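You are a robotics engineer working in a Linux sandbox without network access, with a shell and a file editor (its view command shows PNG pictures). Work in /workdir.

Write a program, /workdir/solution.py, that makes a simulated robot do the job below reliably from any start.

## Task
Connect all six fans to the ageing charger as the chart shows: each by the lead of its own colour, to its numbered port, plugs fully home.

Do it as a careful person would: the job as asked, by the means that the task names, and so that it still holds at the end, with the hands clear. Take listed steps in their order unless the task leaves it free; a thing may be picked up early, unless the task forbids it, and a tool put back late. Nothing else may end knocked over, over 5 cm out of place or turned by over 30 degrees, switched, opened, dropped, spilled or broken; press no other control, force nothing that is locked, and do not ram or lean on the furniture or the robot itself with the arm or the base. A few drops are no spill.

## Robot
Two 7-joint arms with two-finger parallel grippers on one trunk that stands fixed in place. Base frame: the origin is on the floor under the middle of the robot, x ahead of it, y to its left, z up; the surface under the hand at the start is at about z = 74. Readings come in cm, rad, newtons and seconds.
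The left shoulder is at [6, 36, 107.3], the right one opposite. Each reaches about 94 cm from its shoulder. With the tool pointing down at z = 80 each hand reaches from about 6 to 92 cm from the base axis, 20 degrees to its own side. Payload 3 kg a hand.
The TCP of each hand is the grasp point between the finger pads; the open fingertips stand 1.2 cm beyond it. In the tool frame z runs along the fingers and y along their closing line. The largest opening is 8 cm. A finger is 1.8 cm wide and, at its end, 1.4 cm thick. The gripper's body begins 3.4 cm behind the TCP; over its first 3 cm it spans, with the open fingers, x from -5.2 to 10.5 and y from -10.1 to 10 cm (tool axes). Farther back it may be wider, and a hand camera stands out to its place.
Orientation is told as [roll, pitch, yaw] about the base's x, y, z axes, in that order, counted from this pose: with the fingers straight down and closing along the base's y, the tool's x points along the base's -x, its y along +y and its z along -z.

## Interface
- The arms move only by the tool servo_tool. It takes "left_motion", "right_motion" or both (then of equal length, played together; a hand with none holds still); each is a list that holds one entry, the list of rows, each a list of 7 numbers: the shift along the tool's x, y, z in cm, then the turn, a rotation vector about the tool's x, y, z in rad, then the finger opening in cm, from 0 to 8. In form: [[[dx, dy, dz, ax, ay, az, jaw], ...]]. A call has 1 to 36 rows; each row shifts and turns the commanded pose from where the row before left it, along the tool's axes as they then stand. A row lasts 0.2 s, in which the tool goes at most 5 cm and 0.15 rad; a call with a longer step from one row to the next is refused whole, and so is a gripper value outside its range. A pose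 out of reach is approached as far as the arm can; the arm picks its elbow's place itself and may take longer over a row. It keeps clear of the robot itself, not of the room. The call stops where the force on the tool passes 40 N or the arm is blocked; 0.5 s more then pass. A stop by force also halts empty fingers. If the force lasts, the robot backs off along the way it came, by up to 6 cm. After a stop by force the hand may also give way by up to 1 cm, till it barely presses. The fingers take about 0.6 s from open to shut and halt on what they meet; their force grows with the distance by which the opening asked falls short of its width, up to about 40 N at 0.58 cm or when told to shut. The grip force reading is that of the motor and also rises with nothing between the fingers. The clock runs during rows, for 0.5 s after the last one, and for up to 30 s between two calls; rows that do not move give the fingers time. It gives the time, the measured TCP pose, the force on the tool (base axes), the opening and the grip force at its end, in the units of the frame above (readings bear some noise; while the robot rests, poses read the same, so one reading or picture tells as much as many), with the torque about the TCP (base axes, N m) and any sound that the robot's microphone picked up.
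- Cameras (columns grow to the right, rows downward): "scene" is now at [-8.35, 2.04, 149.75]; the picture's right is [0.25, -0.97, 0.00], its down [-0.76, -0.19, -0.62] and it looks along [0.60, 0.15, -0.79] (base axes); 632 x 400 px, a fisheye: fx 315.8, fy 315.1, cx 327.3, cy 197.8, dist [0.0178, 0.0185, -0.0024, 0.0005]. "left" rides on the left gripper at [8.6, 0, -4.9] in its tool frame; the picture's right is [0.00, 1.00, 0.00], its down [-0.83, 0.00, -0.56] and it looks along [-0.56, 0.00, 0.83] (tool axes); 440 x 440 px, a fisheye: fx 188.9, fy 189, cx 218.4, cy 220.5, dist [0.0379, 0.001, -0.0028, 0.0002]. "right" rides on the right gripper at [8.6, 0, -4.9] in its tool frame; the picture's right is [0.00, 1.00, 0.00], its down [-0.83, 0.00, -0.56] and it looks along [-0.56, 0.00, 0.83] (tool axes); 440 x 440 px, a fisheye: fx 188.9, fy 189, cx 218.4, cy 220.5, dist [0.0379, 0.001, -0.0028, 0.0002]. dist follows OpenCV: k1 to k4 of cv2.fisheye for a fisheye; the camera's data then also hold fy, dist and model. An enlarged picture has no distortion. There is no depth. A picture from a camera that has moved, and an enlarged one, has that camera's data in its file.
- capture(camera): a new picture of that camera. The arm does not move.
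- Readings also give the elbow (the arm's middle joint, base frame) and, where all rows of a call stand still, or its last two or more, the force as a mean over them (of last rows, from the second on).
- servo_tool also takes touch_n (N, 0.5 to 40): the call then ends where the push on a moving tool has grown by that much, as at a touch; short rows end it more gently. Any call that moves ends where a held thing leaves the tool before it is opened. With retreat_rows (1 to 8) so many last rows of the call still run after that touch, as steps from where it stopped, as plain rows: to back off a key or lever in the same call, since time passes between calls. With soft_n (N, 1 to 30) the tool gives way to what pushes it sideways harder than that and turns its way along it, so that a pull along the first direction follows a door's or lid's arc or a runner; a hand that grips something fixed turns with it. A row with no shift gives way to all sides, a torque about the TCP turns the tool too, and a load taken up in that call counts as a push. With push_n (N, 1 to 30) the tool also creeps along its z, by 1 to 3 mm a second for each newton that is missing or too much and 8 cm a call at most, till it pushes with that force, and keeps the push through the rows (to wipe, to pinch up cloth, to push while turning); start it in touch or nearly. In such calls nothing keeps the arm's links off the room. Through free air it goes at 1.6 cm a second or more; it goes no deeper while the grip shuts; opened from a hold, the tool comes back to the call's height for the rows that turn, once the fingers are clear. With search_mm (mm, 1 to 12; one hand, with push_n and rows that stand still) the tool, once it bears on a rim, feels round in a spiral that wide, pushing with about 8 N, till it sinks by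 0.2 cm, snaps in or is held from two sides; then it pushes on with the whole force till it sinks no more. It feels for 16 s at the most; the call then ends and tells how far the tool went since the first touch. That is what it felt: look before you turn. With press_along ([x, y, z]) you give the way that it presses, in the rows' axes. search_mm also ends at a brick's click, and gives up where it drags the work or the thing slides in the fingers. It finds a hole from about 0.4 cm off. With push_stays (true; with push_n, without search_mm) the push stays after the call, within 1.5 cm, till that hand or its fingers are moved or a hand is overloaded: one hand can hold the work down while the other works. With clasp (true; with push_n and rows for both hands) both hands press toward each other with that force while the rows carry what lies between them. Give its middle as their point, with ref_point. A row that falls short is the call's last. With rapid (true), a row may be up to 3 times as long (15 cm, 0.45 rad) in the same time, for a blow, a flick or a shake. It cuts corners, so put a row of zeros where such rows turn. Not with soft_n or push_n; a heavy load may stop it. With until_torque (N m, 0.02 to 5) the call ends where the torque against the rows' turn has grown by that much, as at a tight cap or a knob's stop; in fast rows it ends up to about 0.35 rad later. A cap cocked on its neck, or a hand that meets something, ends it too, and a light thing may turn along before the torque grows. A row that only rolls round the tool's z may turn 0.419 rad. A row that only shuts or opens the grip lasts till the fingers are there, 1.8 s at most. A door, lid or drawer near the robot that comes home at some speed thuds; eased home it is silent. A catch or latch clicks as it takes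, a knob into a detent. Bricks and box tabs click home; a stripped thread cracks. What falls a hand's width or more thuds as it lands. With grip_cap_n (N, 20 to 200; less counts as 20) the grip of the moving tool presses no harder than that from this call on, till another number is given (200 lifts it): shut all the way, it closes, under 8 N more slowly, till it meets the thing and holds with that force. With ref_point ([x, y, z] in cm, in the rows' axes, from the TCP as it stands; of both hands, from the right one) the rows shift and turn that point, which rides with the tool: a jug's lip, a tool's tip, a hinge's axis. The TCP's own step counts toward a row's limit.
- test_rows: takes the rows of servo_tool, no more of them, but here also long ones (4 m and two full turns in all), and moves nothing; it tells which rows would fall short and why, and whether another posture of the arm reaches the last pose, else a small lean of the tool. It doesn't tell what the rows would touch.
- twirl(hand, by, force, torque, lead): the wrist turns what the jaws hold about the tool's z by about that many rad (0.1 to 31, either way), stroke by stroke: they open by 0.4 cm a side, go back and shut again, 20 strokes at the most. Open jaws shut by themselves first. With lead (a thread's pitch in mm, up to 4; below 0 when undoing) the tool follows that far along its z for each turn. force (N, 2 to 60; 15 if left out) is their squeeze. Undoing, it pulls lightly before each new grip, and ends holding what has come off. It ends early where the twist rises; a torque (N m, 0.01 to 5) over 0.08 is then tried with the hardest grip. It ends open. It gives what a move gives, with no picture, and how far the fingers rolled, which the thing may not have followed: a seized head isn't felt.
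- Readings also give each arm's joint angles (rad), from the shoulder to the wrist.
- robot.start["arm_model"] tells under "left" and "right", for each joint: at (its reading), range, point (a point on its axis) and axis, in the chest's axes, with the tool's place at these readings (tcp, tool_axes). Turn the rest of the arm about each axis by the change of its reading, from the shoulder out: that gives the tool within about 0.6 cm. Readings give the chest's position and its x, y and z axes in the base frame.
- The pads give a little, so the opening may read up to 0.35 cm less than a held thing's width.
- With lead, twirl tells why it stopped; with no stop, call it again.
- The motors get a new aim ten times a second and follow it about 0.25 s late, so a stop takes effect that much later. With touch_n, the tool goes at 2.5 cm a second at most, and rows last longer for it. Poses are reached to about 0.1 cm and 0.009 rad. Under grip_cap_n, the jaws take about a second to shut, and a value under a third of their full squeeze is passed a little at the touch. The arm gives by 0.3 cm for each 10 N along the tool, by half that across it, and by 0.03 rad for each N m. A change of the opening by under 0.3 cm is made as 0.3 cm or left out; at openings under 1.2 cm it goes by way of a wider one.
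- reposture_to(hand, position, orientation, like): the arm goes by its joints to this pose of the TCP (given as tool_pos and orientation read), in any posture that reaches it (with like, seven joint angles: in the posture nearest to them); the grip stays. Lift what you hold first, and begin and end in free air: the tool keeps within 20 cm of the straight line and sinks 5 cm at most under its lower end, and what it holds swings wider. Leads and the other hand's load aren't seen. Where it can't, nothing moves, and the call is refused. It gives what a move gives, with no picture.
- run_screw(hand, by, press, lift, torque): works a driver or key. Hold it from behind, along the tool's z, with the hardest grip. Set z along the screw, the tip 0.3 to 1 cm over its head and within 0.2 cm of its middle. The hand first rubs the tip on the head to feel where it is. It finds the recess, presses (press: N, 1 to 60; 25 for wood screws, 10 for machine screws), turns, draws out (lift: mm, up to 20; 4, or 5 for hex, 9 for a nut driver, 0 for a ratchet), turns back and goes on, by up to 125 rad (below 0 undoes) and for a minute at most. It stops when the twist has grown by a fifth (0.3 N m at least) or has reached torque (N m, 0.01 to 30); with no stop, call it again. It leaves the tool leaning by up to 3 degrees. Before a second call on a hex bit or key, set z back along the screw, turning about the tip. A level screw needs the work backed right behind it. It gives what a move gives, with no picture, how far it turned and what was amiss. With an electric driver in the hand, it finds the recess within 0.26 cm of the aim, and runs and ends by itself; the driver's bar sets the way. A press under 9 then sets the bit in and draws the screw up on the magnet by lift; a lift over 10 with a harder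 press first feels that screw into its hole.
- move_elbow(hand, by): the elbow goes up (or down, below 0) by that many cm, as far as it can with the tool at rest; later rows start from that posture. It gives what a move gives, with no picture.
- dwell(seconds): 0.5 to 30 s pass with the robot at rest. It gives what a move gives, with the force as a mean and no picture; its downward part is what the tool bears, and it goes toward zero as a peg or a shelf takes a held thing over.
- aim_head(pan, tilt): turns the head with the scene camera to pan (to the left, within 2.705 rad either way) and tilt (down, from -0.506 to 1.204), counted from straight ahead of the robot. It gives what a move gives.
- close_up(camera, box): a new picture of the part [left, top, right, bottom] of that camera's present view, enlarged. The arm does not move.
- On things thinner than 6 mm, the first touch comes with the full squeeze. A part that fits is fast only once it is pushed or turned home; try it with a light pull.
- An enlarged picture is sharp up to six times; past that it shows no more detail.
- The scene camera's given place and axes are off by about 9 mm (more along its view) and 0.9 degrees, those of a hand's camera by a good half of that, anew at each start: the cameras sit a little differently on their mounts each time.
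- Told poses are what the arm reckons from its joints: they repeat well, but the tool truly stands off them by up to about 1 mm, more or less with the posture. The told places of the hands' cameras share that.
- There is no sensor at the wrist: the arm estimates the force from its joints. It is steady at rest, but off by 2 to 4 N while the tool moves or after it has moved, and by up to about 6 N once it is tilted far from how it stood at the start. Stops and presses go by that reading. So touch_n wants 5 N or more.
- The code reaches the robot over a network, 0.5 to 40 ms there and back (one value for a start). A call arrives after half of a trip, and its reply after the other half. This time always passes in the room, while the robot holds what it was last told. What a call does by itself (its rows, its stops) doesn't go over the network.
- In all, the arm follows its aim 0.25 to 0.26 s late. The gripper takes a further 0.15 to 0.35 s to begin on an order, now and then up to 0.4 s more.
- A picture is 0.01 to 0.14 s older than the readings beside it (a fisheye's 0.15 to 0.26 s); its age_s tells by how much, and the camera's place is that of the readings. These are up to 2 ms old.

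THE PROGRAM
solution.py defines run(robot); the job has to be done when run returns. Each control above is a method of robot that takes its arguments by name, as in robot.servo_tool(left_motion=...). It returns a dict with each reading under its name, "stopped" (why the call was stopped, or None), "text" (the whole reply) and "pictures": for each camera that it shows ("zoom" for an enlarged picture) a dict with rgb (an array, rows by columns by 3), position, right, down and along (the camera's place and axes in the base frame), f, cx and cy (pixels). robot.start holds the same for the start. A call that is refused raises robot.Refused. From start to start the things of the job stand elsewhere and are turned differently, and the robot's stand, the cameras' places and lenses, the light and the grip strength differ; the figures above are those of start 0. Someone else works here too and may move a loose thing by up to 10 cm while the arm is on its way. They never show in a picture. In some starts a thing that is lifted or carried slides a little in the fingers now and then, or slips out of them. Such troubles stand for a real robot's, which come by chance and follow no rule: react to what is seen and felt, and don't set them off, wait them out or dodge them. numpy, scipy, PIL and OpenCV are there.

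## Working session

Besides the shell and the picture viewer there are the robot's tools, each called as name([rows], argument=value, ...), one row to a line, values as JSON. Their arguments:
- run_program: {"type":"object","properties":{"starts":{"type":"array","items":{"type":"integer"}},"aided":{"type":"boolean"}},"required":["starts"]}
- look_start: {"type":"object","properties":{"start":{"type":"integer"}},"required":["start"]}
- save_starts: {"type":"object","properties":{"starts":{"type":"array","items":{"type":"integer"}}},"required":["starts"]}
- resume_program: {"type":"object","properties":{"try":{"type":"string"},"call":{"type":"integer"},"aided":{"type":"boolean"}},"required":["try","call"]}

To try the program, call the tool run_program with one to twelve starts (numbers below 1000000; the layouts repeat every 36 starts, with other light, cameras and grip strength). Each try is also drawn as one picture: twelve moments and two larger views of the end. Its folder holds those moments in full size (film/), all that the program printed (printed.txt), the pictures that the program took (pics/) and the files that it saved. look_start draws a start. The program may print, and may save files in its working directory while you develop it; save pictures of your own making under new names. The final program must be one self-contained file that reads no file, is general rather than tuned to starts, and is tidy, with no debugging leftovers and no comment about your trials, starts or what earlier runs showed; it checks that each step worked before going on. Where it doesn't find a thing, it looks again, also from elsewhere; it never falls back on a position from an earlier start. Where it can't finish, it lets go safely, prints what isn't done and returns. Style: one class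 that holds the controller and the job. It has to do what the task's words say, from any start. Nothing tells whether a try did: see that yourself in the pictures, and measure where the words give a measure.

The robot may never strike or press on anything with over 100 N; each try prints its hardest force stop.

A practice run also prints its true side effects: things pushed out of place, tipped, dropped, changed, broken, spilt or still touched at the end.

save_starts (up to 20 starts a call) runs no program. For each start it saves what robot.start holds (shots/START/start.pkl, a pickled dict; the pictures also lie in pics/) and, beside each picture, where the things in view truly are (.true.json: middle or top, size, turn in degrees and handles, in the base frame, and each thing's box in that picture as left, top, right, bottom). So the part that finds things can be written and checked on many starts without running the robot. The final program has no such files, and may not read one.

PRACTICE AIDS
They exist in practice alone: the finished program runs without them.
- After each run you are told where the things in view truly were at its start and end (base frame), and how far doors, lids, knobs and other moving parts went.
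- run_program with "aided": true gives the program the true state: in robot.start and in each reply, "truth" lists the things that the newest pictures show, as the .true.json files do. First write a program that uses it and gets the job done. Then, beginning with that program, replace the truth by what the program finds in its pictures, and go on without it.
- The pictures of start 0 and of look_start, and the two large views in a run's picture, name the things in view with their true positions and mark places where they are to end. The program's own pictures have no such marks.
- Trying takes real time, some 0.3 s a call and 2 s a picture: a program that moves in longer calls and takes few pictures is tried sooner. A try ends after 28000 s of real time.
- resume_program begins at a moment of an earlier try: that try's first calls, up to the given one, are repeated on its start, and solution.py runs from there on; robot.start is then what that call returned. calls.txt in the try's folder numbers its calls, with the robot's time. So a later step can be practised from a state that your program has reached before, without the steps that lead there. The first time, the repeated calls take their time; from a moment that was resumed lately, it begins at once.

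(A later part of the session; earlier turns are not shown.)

```bash
cd /workdir && ls && wc -l src/*.py && cat src/50_grasp.py
```

```text
ba0.py
base.py
body.py
brief.py
build.sh
dev.py
devjob.py
devtail.py
ed.py
final.py
job.py
lv.py
mkfinal.py
mkres.py
mv.py
pics
runs
shots
show.py
solution.py
src
start0
t1.py
t10.py
t11.py
t12.py
t13.py
t14.py
t15.py
t2.py
t3.py
t4.py
t5.py
t6.py
t7.py
t8.py
t9.py
tmp
   97 src/00_head.py
  219 src/10_arms.py
  201 src/20_survey.py
  171 src/30_find.py
  132 src/40_fit.py
  344 src/50_grasp.py
  189 src/60_insert.py
  144 src/70_job.py
 1497 total

    # ---------------------------------------------------------------- what lies round a plug

    def strands(self, views, plug, key):
        """For each colour, the points round a plug at which the views agree on a cable or another plug."""
        heights = np.arange(-1.5, 6, 0.16)
        points = placed(levelled(plug, 0), grid(np.arange(-8.5, 5, CELL), np.arange(-6, 6, CELL), heights))
        labels = []
        for view in views:
            label = np.pad(self.labels(view, plug, key), 1, constant_values=UNSEEN)
            pixels = np.clip(self.project(view, points).round() + 1, 0, np.array(label.shape[::-1]) - 1).astype(int)
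            labels.append(label[pixels[..., 1], pixels[..., 0]])
        labels = np.array(labels)
        excused = ((labels == UNSEEN) & (heights < 4)) | ((labels != BARE) & (heights < plug[2, 3] - TABLE_Z + 0.2))
        before_face = self.on_bench(points)[..., 0] < -0.5
        found = {}
        for index, colour in enumerate(COLOURS):
            votes = labels == index
            agreed = (votes | excused | ((labels == ITSELF) & (colour == key[0]))).all(0)
            taken = before_face & (votes.sum(0) > 1) & agreed
            runs = ndimage.label(taken, np.pad(np.ones((1, 1, 3)), ((1, 1), (1, 1), (0, 0))))[0][taken] - 1
            middles = np.array([np.bincount(runs, axis) / np.bincount(runs) for axis in points[taken].T]).T
            found[colour] = middles[(np.bincount(runs) > 1) & (middles[:, 2] > TABLE_Z - 0.3)]
        return found

    @staticmethod
    def follow_cable(points, plug, kind):
        """Poses along the cable that leaves a plug, and which of the points lie on it."""
        course = [plug @ pose(x=-PLUG_SIZE[kind][0] / 2 - back) for back in (0.1, 0.7)]
        while len(course) < 12:
            near = points[np.linalg.norm((points - placed(course[-1], [-0.7, 0, 0])) * [1, 1, 0.6], axis=1) < 0.5]
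            if len(near) < 3:
                break
            x, y, z = course[-2][:3, 3] - near.mean(0)
            course.append(pose(*near.mean(0), pitch=-np.arctan2(z, np.hypot(x, y)), yaw=np.arctan2(y, x)))
        gaps = np.linalg.norm((points[:, None] - np.array(course)[:, :3, 3]) * [1, 1, 0.6], axis=2)
        return course[3::2], gaps.min(1) < 0.65

    def other_plugs(self, view, place, key):
        """Points on the other loose plugs round a place, with their metal, which looks much like the table."""
        middle, span, points = self.on_bench(place[:3, 3]), np.arange(-7, 7, 0.15), []
        for colour in filter(self.loose_ends, COLOURS):
            found = self.spot_plugs([view], colour, self.loose_ends(colour), middle[0] + span, middle[1] + span)
            for (_, kind), plug in found.items():
                length, width, height = np.array(PLUG_SIZE[kind]) / 2
                if colour != key[0] or np.linalg.norm((plug - self.plugs[key])[:2, 3]) > 1.1:
                    xs, ys = np.arange(-length, length + METAL[kind], CELL), np.arange(-width, width, CELL)
                    points.append(self.box(plug, xs, ys, [height - 0.3]))
        return points

    def surroundings(self, views, plug, key):
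        """Places to hold the cable by behind a plug at this pose, and the points of all else that is round it."""
        strands = self.strands(views, plug, key)
        course, own = self.follow_cable(strands[key[0]], plug, key[1])
        strands[key[0]] = strands[key[0]][~own]
        return course, np.concatenate([*strands.values(), *self.other_plugs(views[0], plug, key)])

    # ---------------------------------------------------------------- picking up and laying down

    def neighbours(self, key):
        """The plugs whose ports are so near that they leave no room for a finger."""
        return {other for other, port in self.ports.items() if 0 < abs(self.ports[key][1, 3] - port[1, 3]) < 4}

    def has_neighbour(self, key):
        return bool(self.neighbours(key) & self.seated)

    def holds_for(self, key):
        """Where along the plug the fingers may stand while it goes in, the best place first."""
        if key[1] == "narrow":
            return -0.8, -0.4, -1.2, -0.1, -1.55
        return (REAR_HOLD,) if self.has_neighbour(key) else (-1.1, -0.7, -1.4, -0.3, REAR_HOLD)

    def home(self, key):
        """The pose of a plug that is fully in its port."""
        return self.bench @ self.ports[key] @ pose(x=RECESS[key[1]] - PLUG_SIZE[key[1]][0] / 2)

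    def reaches_port(self, hand, key):
        return self.overreach(hand, self.home(key) @ pose(self.holds_for(key)[0] + 0.5, 0, 1)) < 1

    def body_clears(self, target):
        """Whether the gripper's hub, rail and camera keep off the table, the charger, the fans and the seated plugs."""
        solids = [self.box(self.bench, [0, 1.5], np.arange(-31, 31.1, 0.5), [7.3])]
        for key in self.seated:
            length, width, height = np.array(PLUG_SIZE[key[1]]) / 2
            solids.append(self.box(self.home(key), [-length, 0], [-width, width], [height]))
            solids.append(self.box(self.home(key), [-length - 0.8], [0], [0.25]))
        x, y, z = placed(inverse(target), np.concatenate(solids)).T
        hub, rail = (np.hypot(x, y) < 5.6) & (z > 4.05), (np.abs(x) < 2) & (np.abs(y) < 10.4) & (z > 3)
        camera = (x < 0) & (x > -11) & (np.abs(y) < 3.5) & (z > 3)
        lowest = self.box(target, [-10.5, 2], [-10, 10], [3.2])[:, 2].min()
        return not (hub | rail | camera).any() and lowest > TABLE_Z + 1.2

    def can_stand(self, hand, target):
        return self.overreach(hand, target) < 1 and self.wrist_turns(hand, target) and self.body_clears(target)

    def finger_pose(self, place, height, tip, skew, lean, on_cable):
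        """The hand's pose round a place on a plug or its cable, with the fingertips that far over its underside."""
        _, pitch, yaw = angles(place)
        target = pose(*place[:3, 3], pitch=pitch * lean, yaw=yaw + skew) @ pose(z=FINGER_TIP + tip - height / 2)
        lowest = self.box(target, [-FINGER_WIDTH / 2, FINGER_WIDTH / 2], [0], [-FINGER_TIP])[:, 2].min() - TABLE_Z
        if place[2, 3] < TABLE_Z + 0.5:
            return pose(z=(0.05 if on_cable else tip) - lowest) @ target
        return pose(z=max(0, tip - lowest) - 0.2 * on_cable) @ target

    def grips(self, hand, key, course):
        """All ways to take a plug: (place along it, cost, hand's pose, width to hold, whether it can go in so)."""
        plug = self.plugs[key]
        holds = self.holds_for(key) if self.reaches_port(hand, key) and abs(angles(plug)[0]) < ON_EDGE else ()
        size = np.abs(plug[2, [[2, 1], [1, 2]]]) @ PLUG_SIZE[key[1]][1:] / np.hypot(*plug[2, 1:3])
        places = {along: (plug @ pose(x=along), *size) for along in holds + (-0.5, 0.2, -1.2, 0.9, REAR_HOLD)}
        places.update({-3.0 - index: (place, 0.6, 0.5) for index, place in enumerate(course)})
        for along, tip, skew, lean in itertools.product(places, (LOW_TIP, HIGH_TIP), SKEWS, (1, 0.6, 0)):
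            place, width, height = places[along]
            on_cable, by_rear = along < REAR_HOLD, along < -1.5
            too_skew = abs(skew) > 0.7 and abs(along) > 0.6 and not on_cable
            if too_skew or (by_rear and tip == HIGH_TIP) or (on_cable and lean):
                continue
            target = self.finger_pose(place, height, tip, skew, lean, on_cable)
            if not self.can_stand(hand, target):
                continue
            slant = abs(angles(place)[1]) * (1 - lean)
            direct = along in holds and abs(skew) < (0.2 if along == REAR_HOLD else 0.4) and slant < 0.16
            if direct:
                cost = 0.1 * holds.index(along) + (6 if by_rear else 2) * abs(skew) + slant
            else:
                cost = 2 + 0.1 * abs(along + 0.5) + on_cable * -along / 3 + 1.4 * abs(skew)
            cost += 0.8 * (tip == HIGH_TIP) + 0.01 * (1 - lean)
            yield along, cost, target, width / np.cos(skew) + FINGER_WIDTH * abs(np.tan(skew)), direct

    def choose_grip(self, hand, key, course, others):
        """The least crowded way to take a plug: (place along it, hand's pose, opening, whether it can go in so)."""
        low = others[others[:, 2] < self.plugs[key][2, 3] + PLUG_SIZE[key[1]][2] / 2 + 0.25]
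        thickness, choices = FINGER_THICKNESS + 0.15 * len(self.barred[key]), []
        for along, cost, target, across, direct in self.grips(hand, key, course):
            cost += sum(np.interp(abs(along - failed), [0.3, 1.2], [3, 0]) for failed in self.barred[key])
            x, y, z = placed(inverse(target), low).T
            beside = (np.abs(x) < FINGER_WIDTH / 2 + 0.05) & (z > -FINGER_TIP - 0.08)
            for play in (0.4, 0.22):
                hit = (beside & (np.abs(y) < across / 2 + play + thickness)).sum() * CELL ** 2
                crowding = min(6 * hit, 3 + hit)
                choices.append((cost + crowding + 0.2 * (play < 0.3), along, target, across + 2 * play, direct))
        best = min(choices, key=lambda choice: choice[0], default=None)
        self.note("grip", best and (round(best[0], 2), float(best[1]), round(best[2][2, 3] - TABLE_Z - FINGER_TIP, 2), round(best[3], 2), best[4], angles(inverse(self.plugs[key]) @ best[2])))
        return best and best[1:]

    def grip_farther(self, hand, key, course):
        """Follows the cable of a plug that no hand can get at; returns a way to take it, and what is round that."""
        grip, others, more = None, None, course
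        while grip is None and more and len(course) < 20:
            stand_in = course[-1] @ pose(x=PLUG_SIZE[key[1]][0] / 2)
            more, others = self.surroundings(self.look_round(hand, stand_in), stand_in, key)
            course = course + more
            self.note("farther", [self.on_bench(place[:3, 3]) for place in more])
            grip = self.choose_grip(hand, key, course, others)
        return grip, others

    def way_in(self, over, opening, others):
        """Where the shut fingers can come down to push aside the cables that hang over a plug; None if none does."""
        x, y, z = placed(inverse(over), others).T
        x, y = x[z > -FINGER_TIP - 0.1], y[z > -FINGER_TIP - 0.1]

        def crowding(ahead, aside, gap):
            beside = np.abs(x - ahead) < FINGER_WIDTH / 2 + 0.4
            return (beside & (np.abs(y - aside) < gap / 2 + FINGER_THICKNESS + 0.25)).sum()

        if crowding(0, 0, opening) < 4:
            return None
        shifts = sorted(grid(np.arange(-4, 3.1, 0.5), np.arange(-4, 4.1, 0.5)).reshape(-1, 2),
                        key=lambda shift: np.linalg.norm(shift) + 0.5 * crowding(*shift, 0))
        return next(filter(self.body_clears, (over @ pose(*shift) for shift in shifts)), over)

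    def top(self, key):
        """The height of a loose plug's upper edge over the table."""
        return self.plugs[key][2, 3] - TABLE_Z + np.abs(self.plugs[key][2, 1:3]) @ PLUG_SIZE[key[1]][1:] / 2

    def topple(self, hand, key, course, others):
        """Rolls a plug that stands on edge flat under one fingertip; returns whether there was room for that."""
        plug, (_, width, height) = self.plugs[key], PLUG_SIZE[key[1]]
        level, roll, opening = levelled(plug @ pose(x=-0.2), 0), angles(plug)[0], width + 0.8
        bend = sum(placed(inverse(level), place[:3, 3])[1] for place in course[:4])
        side = np.copysign(1, roll if abs(roll) < 1.2 else bend)
        spans = [(ROUNDING - size / 2, size / 2 - ROUNDING) for size in (width, height)]
        edge = max(self.box(inverse(level) @ plug, [-0.2], *spans), key=lambda point: point[2] - 0.5 * side * point[1])
        fingertip = pose(0, -side * (0.4 + opening / 2), FINGER_TIP)
        over = level @ pose(0, edge[1], edge[2] + ROUNDING + 0.4, roll=-side * 0.12) @ fingertip
        end = level @ pose(0, side * 2.5, 0.5, roll=-side * 0.12) @ fingertip
        self.note("topple", side, bend, [(self.can_stand(hand, at), self.way_in(at, opening, others) is None) for at in (over, end)])
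        if not all(self.can_stand(hand, at) and self.way_in(at, opening, others) is None for at in (over, end)):
            return False
        self.set_jaw(hand, 3.5)
        way = lifted(over, SAFE_HEIGHT), pose(z=3) @ over, pose(z=1) @ over, over
        if not self.move(hand, *way, jaw=opening, settle=3):
            lag = pose(*(over - self.hand_pose(hand))[:3, 3])
            self.move(hand, pose(z=-1.2) @ lag @ over, step=0.2, touch_n=6, settle=1, pressing=True)
            for _ in range(8):
                self.aim[hand] = self.hand_pose(hand)
                onward = pose(*level[:3, 1] * 0.45 * side) @ self.aim[hand]
                stopped = self.move(hand, onward, step=0.1, push_n=8, settle=1, pressing=True)
                self.note("rolled", (inverse(level) @ self.hand_pose(hand) @ pose(0, side * opening / 2, -FINGER_TIP))[:3, 3], self.force(hand))
                if stopped or placed(self.hand_pose(hand), [0, side * opening / 2, -FINGER_TIP])[2] < TABLE_Z + 0.45:
                    break
        self.aim[hand] = self.hand_pose(hand)
        self.rise(hand)
        return True

    def take(self, hand, key, target, opening, others):
        """Comes down round a plug and shuts the fingers on it; returns whether they hold something."""
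        over = lifted(pose(z=0.5) @ target, self.top(key) + FINGER_TIP + 0.2)
        entry = self.way_in(over, opening, others)
        self.note("entry", None if entry is None else (inverse(over) @ entry)[:2, 3])
        first, jaw = (over, opening) if entry is None else (entry, 0)
        if self.move(hand, lifted(first, SAFE_HEIGHT), first @ pose(z=5.5), jaw=jaw, settle=1):
            return False
        if self.move(hand, first @ pose(z=1.5), first @ pose(z=0.5), first, step=2, settle=1 + (entry is None)):
            return False
        if entry is not None and (self.move(hand, over, step=0.8, settle=1) or self.ease_open(hand, opening)):
            return False
        lag = pose(*(over - self.hand_pose(hand))[:3, 3])
        self.move(hand, lag @ target, step=0.2, touch_n=7, settle=1, pressing=True)
        short = (inverse(target) @ self.hand_pose(hand))[2, 3]
        self.note("down", lag[:3, 3], (inverse(target) @ self.hand_pose(hand))[:3, 3])
        return short < 0.45 and self.set_jaw(hand, 0) > 0.12

    def lift_out(self, hand, key, others):
        """Lifts a plug, drawing it back first from under any cable; returns why it was stopped, or None."""
        tip = placed(inverse(self.aim[hand]) @ self.plugs[key], [PLUG_SIZE[key[1]][0] / 2 + METAL[key[1]], 0, 0])
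        x, y, z = placed(inverse(self.aim[hand]), others).T
        over = x[(x > -0.5) & (x < tip[0] + 0.3) & (np.abs(y - tip[1]) < 0.8) & (z > tip[2] + 0.6)]
        start = pose(z=0.7) @ self.aim[hand]
        back = start @ pose(x=-min(tip[0] + 0.6 - over.min(), 4.5)) if len(over) > 3 else start
        back = back if self.can_stand(hand, back) else start
        self.note("unhook", (inverse(start) @ back)[0, 3])
        return self.move(hand, start, back, lifted(back, CARRY_HEIGHT), step=1.5, pressing=True)

    def hooked_side(self, hand):
        """The side of the finger that has a cable lying across its pad or its link, or zero."""
        sides, half = (1, -1), self.state[hand + "_grip_width"] / 2
        along, out = grid(np.arange(-0.6, 0.55, 0.1), np.arange(0.15, 2.7, 0.05)).reshape(-1, 2).T
        bands = [np.stack([along, side * (half + out), np.interp(out, [1.2, 2.7], [PAD_TOP, 2])], 1) for side in sides]
        view = self.close_up(hand, placed(self.hand_pose(hand), bands))
        bright, tint = (self.seen_at(view, placed(view["hand"], bands), layer) for layer in self.tints(view))
        hues = [self.hue_match(tint, 3.0, colour) for colour in COLOURS if colour != "white"]
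        coloured = (np.max(hues, 0) > 0.5) & (bright > 25)
        white = bright > np.median(bright[:, out > 1.3], 1).max() * np.where(out < 0.68, 0.85, 1.6)
        covered = (coloured | white).mean(1)
        self.note("pads", covered)
        return sides[covered.argmax()] if covered.max() > 0.02 else 0

    def rise(self, hand):
        """Lifts the empty hand, and tips off any cable that has caught on a finger."""
        self.move(hand, pose(z=1.5) @ self.aim[hand], self.raised(hand, SAFE_HEIGHT), step=2.5)
        back = np.clip(self.on_bench(self.aim[hand][:3, 3])[0] + 16, 0, 8)
        unturn = pose(yaw=-np.clip(angles(self.aim[hand])[2], -0.6, 0.6))
        start = self.drawn_back(self.aim[hand], back) @ unturn
        for roll, height in TIPS:
            side = self.hooked_side(hand)
            if not side:
                break
            upright = levelled(start, height) @ pose(y=side * 3)
            self.move(hand, self.raised(hand, height), upright @ pose(roll=side * roll), jaw=8, step=1.5, settle=STILL)
            self.move(hand, upright, settle=2)
            self.in_doubt = True

    def let_go(self, hand):
        self.ease_open(hand, self.state[hand + "_grip_width"] + 0.92)
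        self.rise(hand)

    def anchor(self, view, key, xs, ys):
        """Follows a loose plug's cable over the table; returns the point that it gets to and the length up to there."""
        frame, cell, spots = self.bench @ pose(z=0.5), xs[1] - xs[0], grid(xs, ys)
        mask = self.top_view([view], lambda view: view["masks"][key[0]], frame, xs, ys)
        lead = ndimage.binary_dilation(mask > 0.15, iterations=2)
        plug = self.on_plane(view, self.project(view, self.plugs[key][:3, 3]), frame[:3, 3], frame[:3, 2])
        away = np.linalg.norm(spots - placed(inverse(frame), plug)[:2], axis=2)
        front = reached = away <= away.min() + 1
        length = 1.0
        for step in range(int(17 / cell)):
            stride = ndimage.generate_binary_structure(2, 1 + step % 2)
            grown = ndimage.binary_dilation(reached, stride) & lead & ~reached
            if grown.any():
                front, reached, length = grown, reached | grown, length + cell
        return spots[front][away[front].argmax()], length

    def trail(self, key, target):
        """How far ahead of the fingers a plug lies once they have shut at this pose."""
        x, y, _ = placed(inverse(target), self.plugs[key][:3, 3])
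        return np.copysign(np.hypot(x, y), x)

    def free_spot(self, hand, key, target):
        """Where the hand can lay a plug taken at this pose: clear of others, its cable drawn rather than pushed."""
        if abs(self.trail(key, target)) > LONG_TRAIL:
            return levelled(self.drawn_back(target, LONG_TRAIL + 2), LAY_HEIGHT)
        plug, cell = self.plugs[key], 0.25
        here = self.on_bench(plug[:3, 3])
        self.hover(hand, placed(self.bench, [min(here[0] - 10, -20), here[1], 26]))
        view = self.read_table(self.close_up(hand, self.box(self.bench, [-28, -2], here[1] + np.array([-17, 17]), [0])))
        xs, ys = np.arange(-36, -0.5, cell), np.arange(-46, 46, cell)
        anchor, length = self.anchor(view, key, xs, ys)
        tangled = abs(angles(plug)[0]) > 0.4 or here[2] > 2
        others = view["clutter"] * (1 - 0.8 * cv2.dilate(view["masks"][key[0]], np.ones((5, 5))))
        layers = [self.top_view([view], lambda _: others, self.bench @ pose(z=z), xs, ys) for z in (0.3, 0.8, 2.2)]
        clutter = np.abs(layers).mean(0)
        spots = grid(xs + 1, ys)
        x, y = np.moveaxis(spots, -1, 0)

        def distance(point):
            return np.linalg.norm(spots - point[:2], axis=2)

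        near, far = (ndimage.uniform_filter(clutter, size, mode="constant", cval=1) for size in ((16, 24), (24, 32)))
        cost = np.interp(x, [-12, -7], [1, 0.5]) * (50 * near + 12 * far)
        cost += sum(4 * np.exp(-(distance(self.on_bench(self.plugs[other][:3, 3])) / 4) ** 2)
                    for other in self.plugs if other != key)
        cost += sum(4 * np.exp(-(distance(point) / 5) ** 2) for point in self.awkward[key])
        self.awkward[key].append(here)
        cost += 0.22 * distance(here) + 0.03 * np.abs(y - self.ports[key][1, 3])
        cost += 0.6 * np.maximum(length + 7 * tangled - distance(anchor), 0) + 0.3 * np.maximum(-22 - x, 0)
        cost[(x > -7) | (distance(self.ports[key[0], ENDS[key[1] == "wide"]][:, 3]) > 38)] = np.inf
        leeway = np.interp(x, [-18, -12, -7], [np.pi if abs(angles(plug)[0]) > ON_EDGE else 1.2, 1.2, 0.5])
        yaws = np.clip(np.arctan2(y - anchor[1], x - anchor[0]), -leeway, leeway)
        pitch = np.clip(angles(plug)[1], 0, 0.4)
        takers = [taker for taker in HANDS if self.reaches_port(taker, key)] or HANDS
        self.note("anchor", anchor, length, tangled)
        self.note("keep", dict(plugs=dict(self.plugs), key=key, target=target, seated=set(self.seated)))
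        for index in np.argsort(cost, axis=None)[:6000]:
            spot = self.bench @ pose(x.flat[index], y.flat[index], LAY_HEIGHT, yaw=yaws.flat[index])
            next_grips = [pose(x=0.8) @ pose(*spot[:3, 3], pitch=pitch, yaw=yaw) @ pose(x=-0.8)
                          for yaw in (angles(spot)[2], np.clip(angles(plug)[2], -1.3, 1.3))]
            rest = spot @ pose(x=-self.trail(key, target))
            can_take = (all(self.can_stand(taker, grip) for grip in next_grips) for taker in takers)
            if self.can_stand(hand, rest) and any(can_take):
                return rest
        return levelled(target, LAY_HEIGHT)

    def lay_down(self, hand, target):
        """Carries what the hand holds over the hanging cables to a pose on the table, and leaves it there."""
        while not self.body_clears(target):
            target = self.drawn_back(target, 0.5)
        self.note("lay", self.on_bench(target[:3, 3]), angles(target)[2])
        way = self.raised(hand, CARRY_HEIGHT), lifted(target, CARRY_HEIGHT), lifted(target, LAY_HEIGHT + 2.5)
        if not self.move(hand, *way, step=1.5, turn=0.1):
            self.move(hand, pose(z=0.4) @ target, step=0.3, touch_n=7, settle=1, pressing=True)
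        if self.state[hand + "_grip_width"] < 0.6:
            self.set_jaw(hand, 4.5)
        self.let_go(hand)
```

```bash
cd /workdir && cat src/70_job.py
```

```text
    # ---------------------------------------------------------------- the job

    def choose_hand(self, key):
        def cost(hand):
            grip = levelled(self.plugs[key], LAY_HEIGHT) @ pose(x=self.holds_for(key)[0])
            pick, port = self.overreach(hand, grip), self.overreach(hand, self.home(key))
            faults = 40 * (self.unable.get(key) == hand) + 20 * (pick > 0.8)
            faults += 15 * (not self.wrist_turns(hand, grip)) + 10 * (not self.reaches_port(hand, key))
            return faults + max(pick, port, -4) - 1.5 * (hand == self.active) + 0.01 * port

        return min(HANDS, key=cost)

    def hindrance(self, key, other):
        """How much plugging in one plug will drag another about, or hang a cable in the way of taking it."""
        port, plug = self.ports[key][:2, 3], inverse(self.bench) @ self.plugs[key]
        way = placed(plug, [-20, 0, 0])[:2] - port
        share = np.linspace(0, 1, 25)[:, None]
        end = way * 22 / np.linalg.norm(way)
        cable = port + (1 - share) ** 2 * [-3, 0] + 2 * share * (1 - share) * [-13, 0] + share ** 2 * end
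        grip = placed(inverse(self.bench) @ self.plugs[other], [-1, 0, 0])[:2]
        gap = np.linalg.norm(cable - grip, axis=1).min()
        hangs = np.exp(-(gap / 3.5) ** 2) * np.interp(grip[0], [-14, -9], [2.5, 0.7])
        if key[0] == other[0]:
            drags = 0.13 * max(abs(port[1] - plug[1, 3]) - 5, 0) + 0.3 * (key[1] == "wide")
        else:
            drags = 0.3 * ((grip[1] - port[1]) * (grip[1] - plug[1, 3]) < 0)
        return hangs + drags * np.interp(grip[0], [-13, -7], [0.8, 1.5])

    def next_plug(self):
        """The first plug of the order that hangs the fewest cables over plugs that are still loose."""
        keys = frozenset(key for key in self.plugs if self.attempts[key] < ATTEMPTS)
        hindrance = {pair: self.hindrance(*pair) for pair in itertools.permutations(keys, 2)}
        neighbours = {key: self.neighbours(key) for key in keys}

        def cost(first, rest):
            hemmed_in = len(neighbours[first] - rest) == 2
            return sum(hindrance[first, other] for other in rest - {first}) + 0.3 * hemmed_in + least(rest - {first})

        @functools.lru_cache(None)
        def least(rest):
            return min((cost(first, rest) for first in rest), default=0)

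        def bother(key):
            other_hand = self.choose_hand(key) != self.active
            return cost(key, keys) + 0.03 * other_hand + 0.7 * max(self.attempts[key] - 3, 0)

        return min(sorted(keys), default=None, key=bother)

    def search_table(self):
        """Looks over the table while a loose plug's place is unknown."""
        for hand in sorted(HANDS, key=lambda hand: hand != self.active):
            if len(self.plugs) + len(self.seated) < len(self.ports):
                self.map_leads(self.look_over(hand))

    def connect(self, key):
        """Makes one attempt at a plug: puts it in, or lays it where it is easier to take."""
        self.attempts[key] += 1
        views, hand = self.inspect(key), self.active
        if views is None:
            return
        if np.linalg.norm((self.plugs[key] - self.home(key))[:3, 3]) < 1:
            return self.seat(key)
        course, others = self.surroundings(views, self.plugs[key], key)
        self.note("keep", dict(plug=self.plugs[key], key=key, seated=set(self.seated)))
        on_edge = abs(angles(self.plugs[key])[0]) > ON_EDGE
        if on_edge and key not in self.toppled and self.topple(hand, key, course, others):
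            return self.toppled.add(key)
        self.toppled.discard(key)
        grip = self.choose_grip(hand, key, course, others)
        if grip is None and self.unable.get(key):
            grip, others = self.grip_farther(hand, key, course)
        self.unable[key] = None if grip else hand
        if grip is None:
            return
        along, target, opening, direct = grip
        rest = levelled(target, LAY_HEIGHT) if direct else self.free_spot(hand, key, target)
        if not self.take(hand, key, target, opening, others):
            self.barred[key].append(along)
            return self.let_go(hand)
        lying = inverse(self.hand_pose(hand)) @ self.plugs[key]
        yaw = np.interp(self.overlap(key[1], lying), [0.5, 1], [angles(lying)[2], 0])
        held = pose(lying[0, 3], np.sin(yaw), lying[2, 3], pitch=angles(lying)[1], yaw=yaw)
        self.note("took", self.state[hand + "_grip_width"], held[:3, 3])
        ready = direct and self.holding(hand, key[1]) and self.fit_to_push(key, held)
        if not self.lift_out(hand, key, others) and ready and self.plug_in(hand, key, held):
            return self.seat(key)
        self.barred[key] = self.barred[key] + [along] if direct else []
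        if self.state[hand + "_grip_width"] < 0.12:
            del self.plugs[key]
            return self.let_go(hand)
        self.plugs[key] = levelled(rest @ pose(x=self.trail(key, target)), 0.4)
        self.lay_down(hand, rest)

    def seat(self, key):
        self.seated.add(key)
        del self.plugs[key]

    def unfinished(self):
        return [key for key in itertools.product(COLOURS, ENDS) if key not in self.seated or key in self.slack]

    def work(self):
        """Presses home what is slack, plugs in all that is loose, and checks the ports."""
        for key, (hand, plug) in self.slack.items():
            self.press_home(hand, key, plug)
        self.search_table()
        while (key := self.next_plug()) is not None:
            self.note("=====", key)
            self.connect(key)
            if self.in_doubt:
                self.check_ports()
            self.search_table()
        self.check_ports()

    def put_down(self, hand):
        """Leaves whatever the hand holds on the table before the bench."""
        if self.jaw[hand] == 0 and self.state[hand + "_grip_width"] > 0.12:
            self.move(hand, self.drawn_back(self.aim[hand], 2), step=1)
            self.lay_down(hand, levelled(self.aim[hand], LAY_HEIGHT))
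        else:
            self.let_go(hand)

    def guarded(self, step):
        """Runs a step of the job; if that breaks off, the hand at work lets go safely."""
        try:
            return step()
        except Exception as trouble:
            self.note("TROUBLE", __import__("traceback").format_exc())
            print(f"A step broke off: {trouble!r}")
                self.put_down(self.active)
            return False

    def run(self):
        if any(self.guarded(self.survey) for _ in range(3)):
            for _ in range(ROUNDS):
                if any(self.attempts[key] < ATTEMPTS for key in self.unfinished()):
                    self.guarded(self.work)
        if self.active:
            self.guarded(functools.partial(self.park, self.active))
        for colour, kind in self.unfinished():
            print(f"Not done: the {colour} lead is not fully home in {'the charger' if kind == 'wide' else 'its fan'}.")
        if not self.unfinished():
            print("All six fans are connected as the chart shows.")
```

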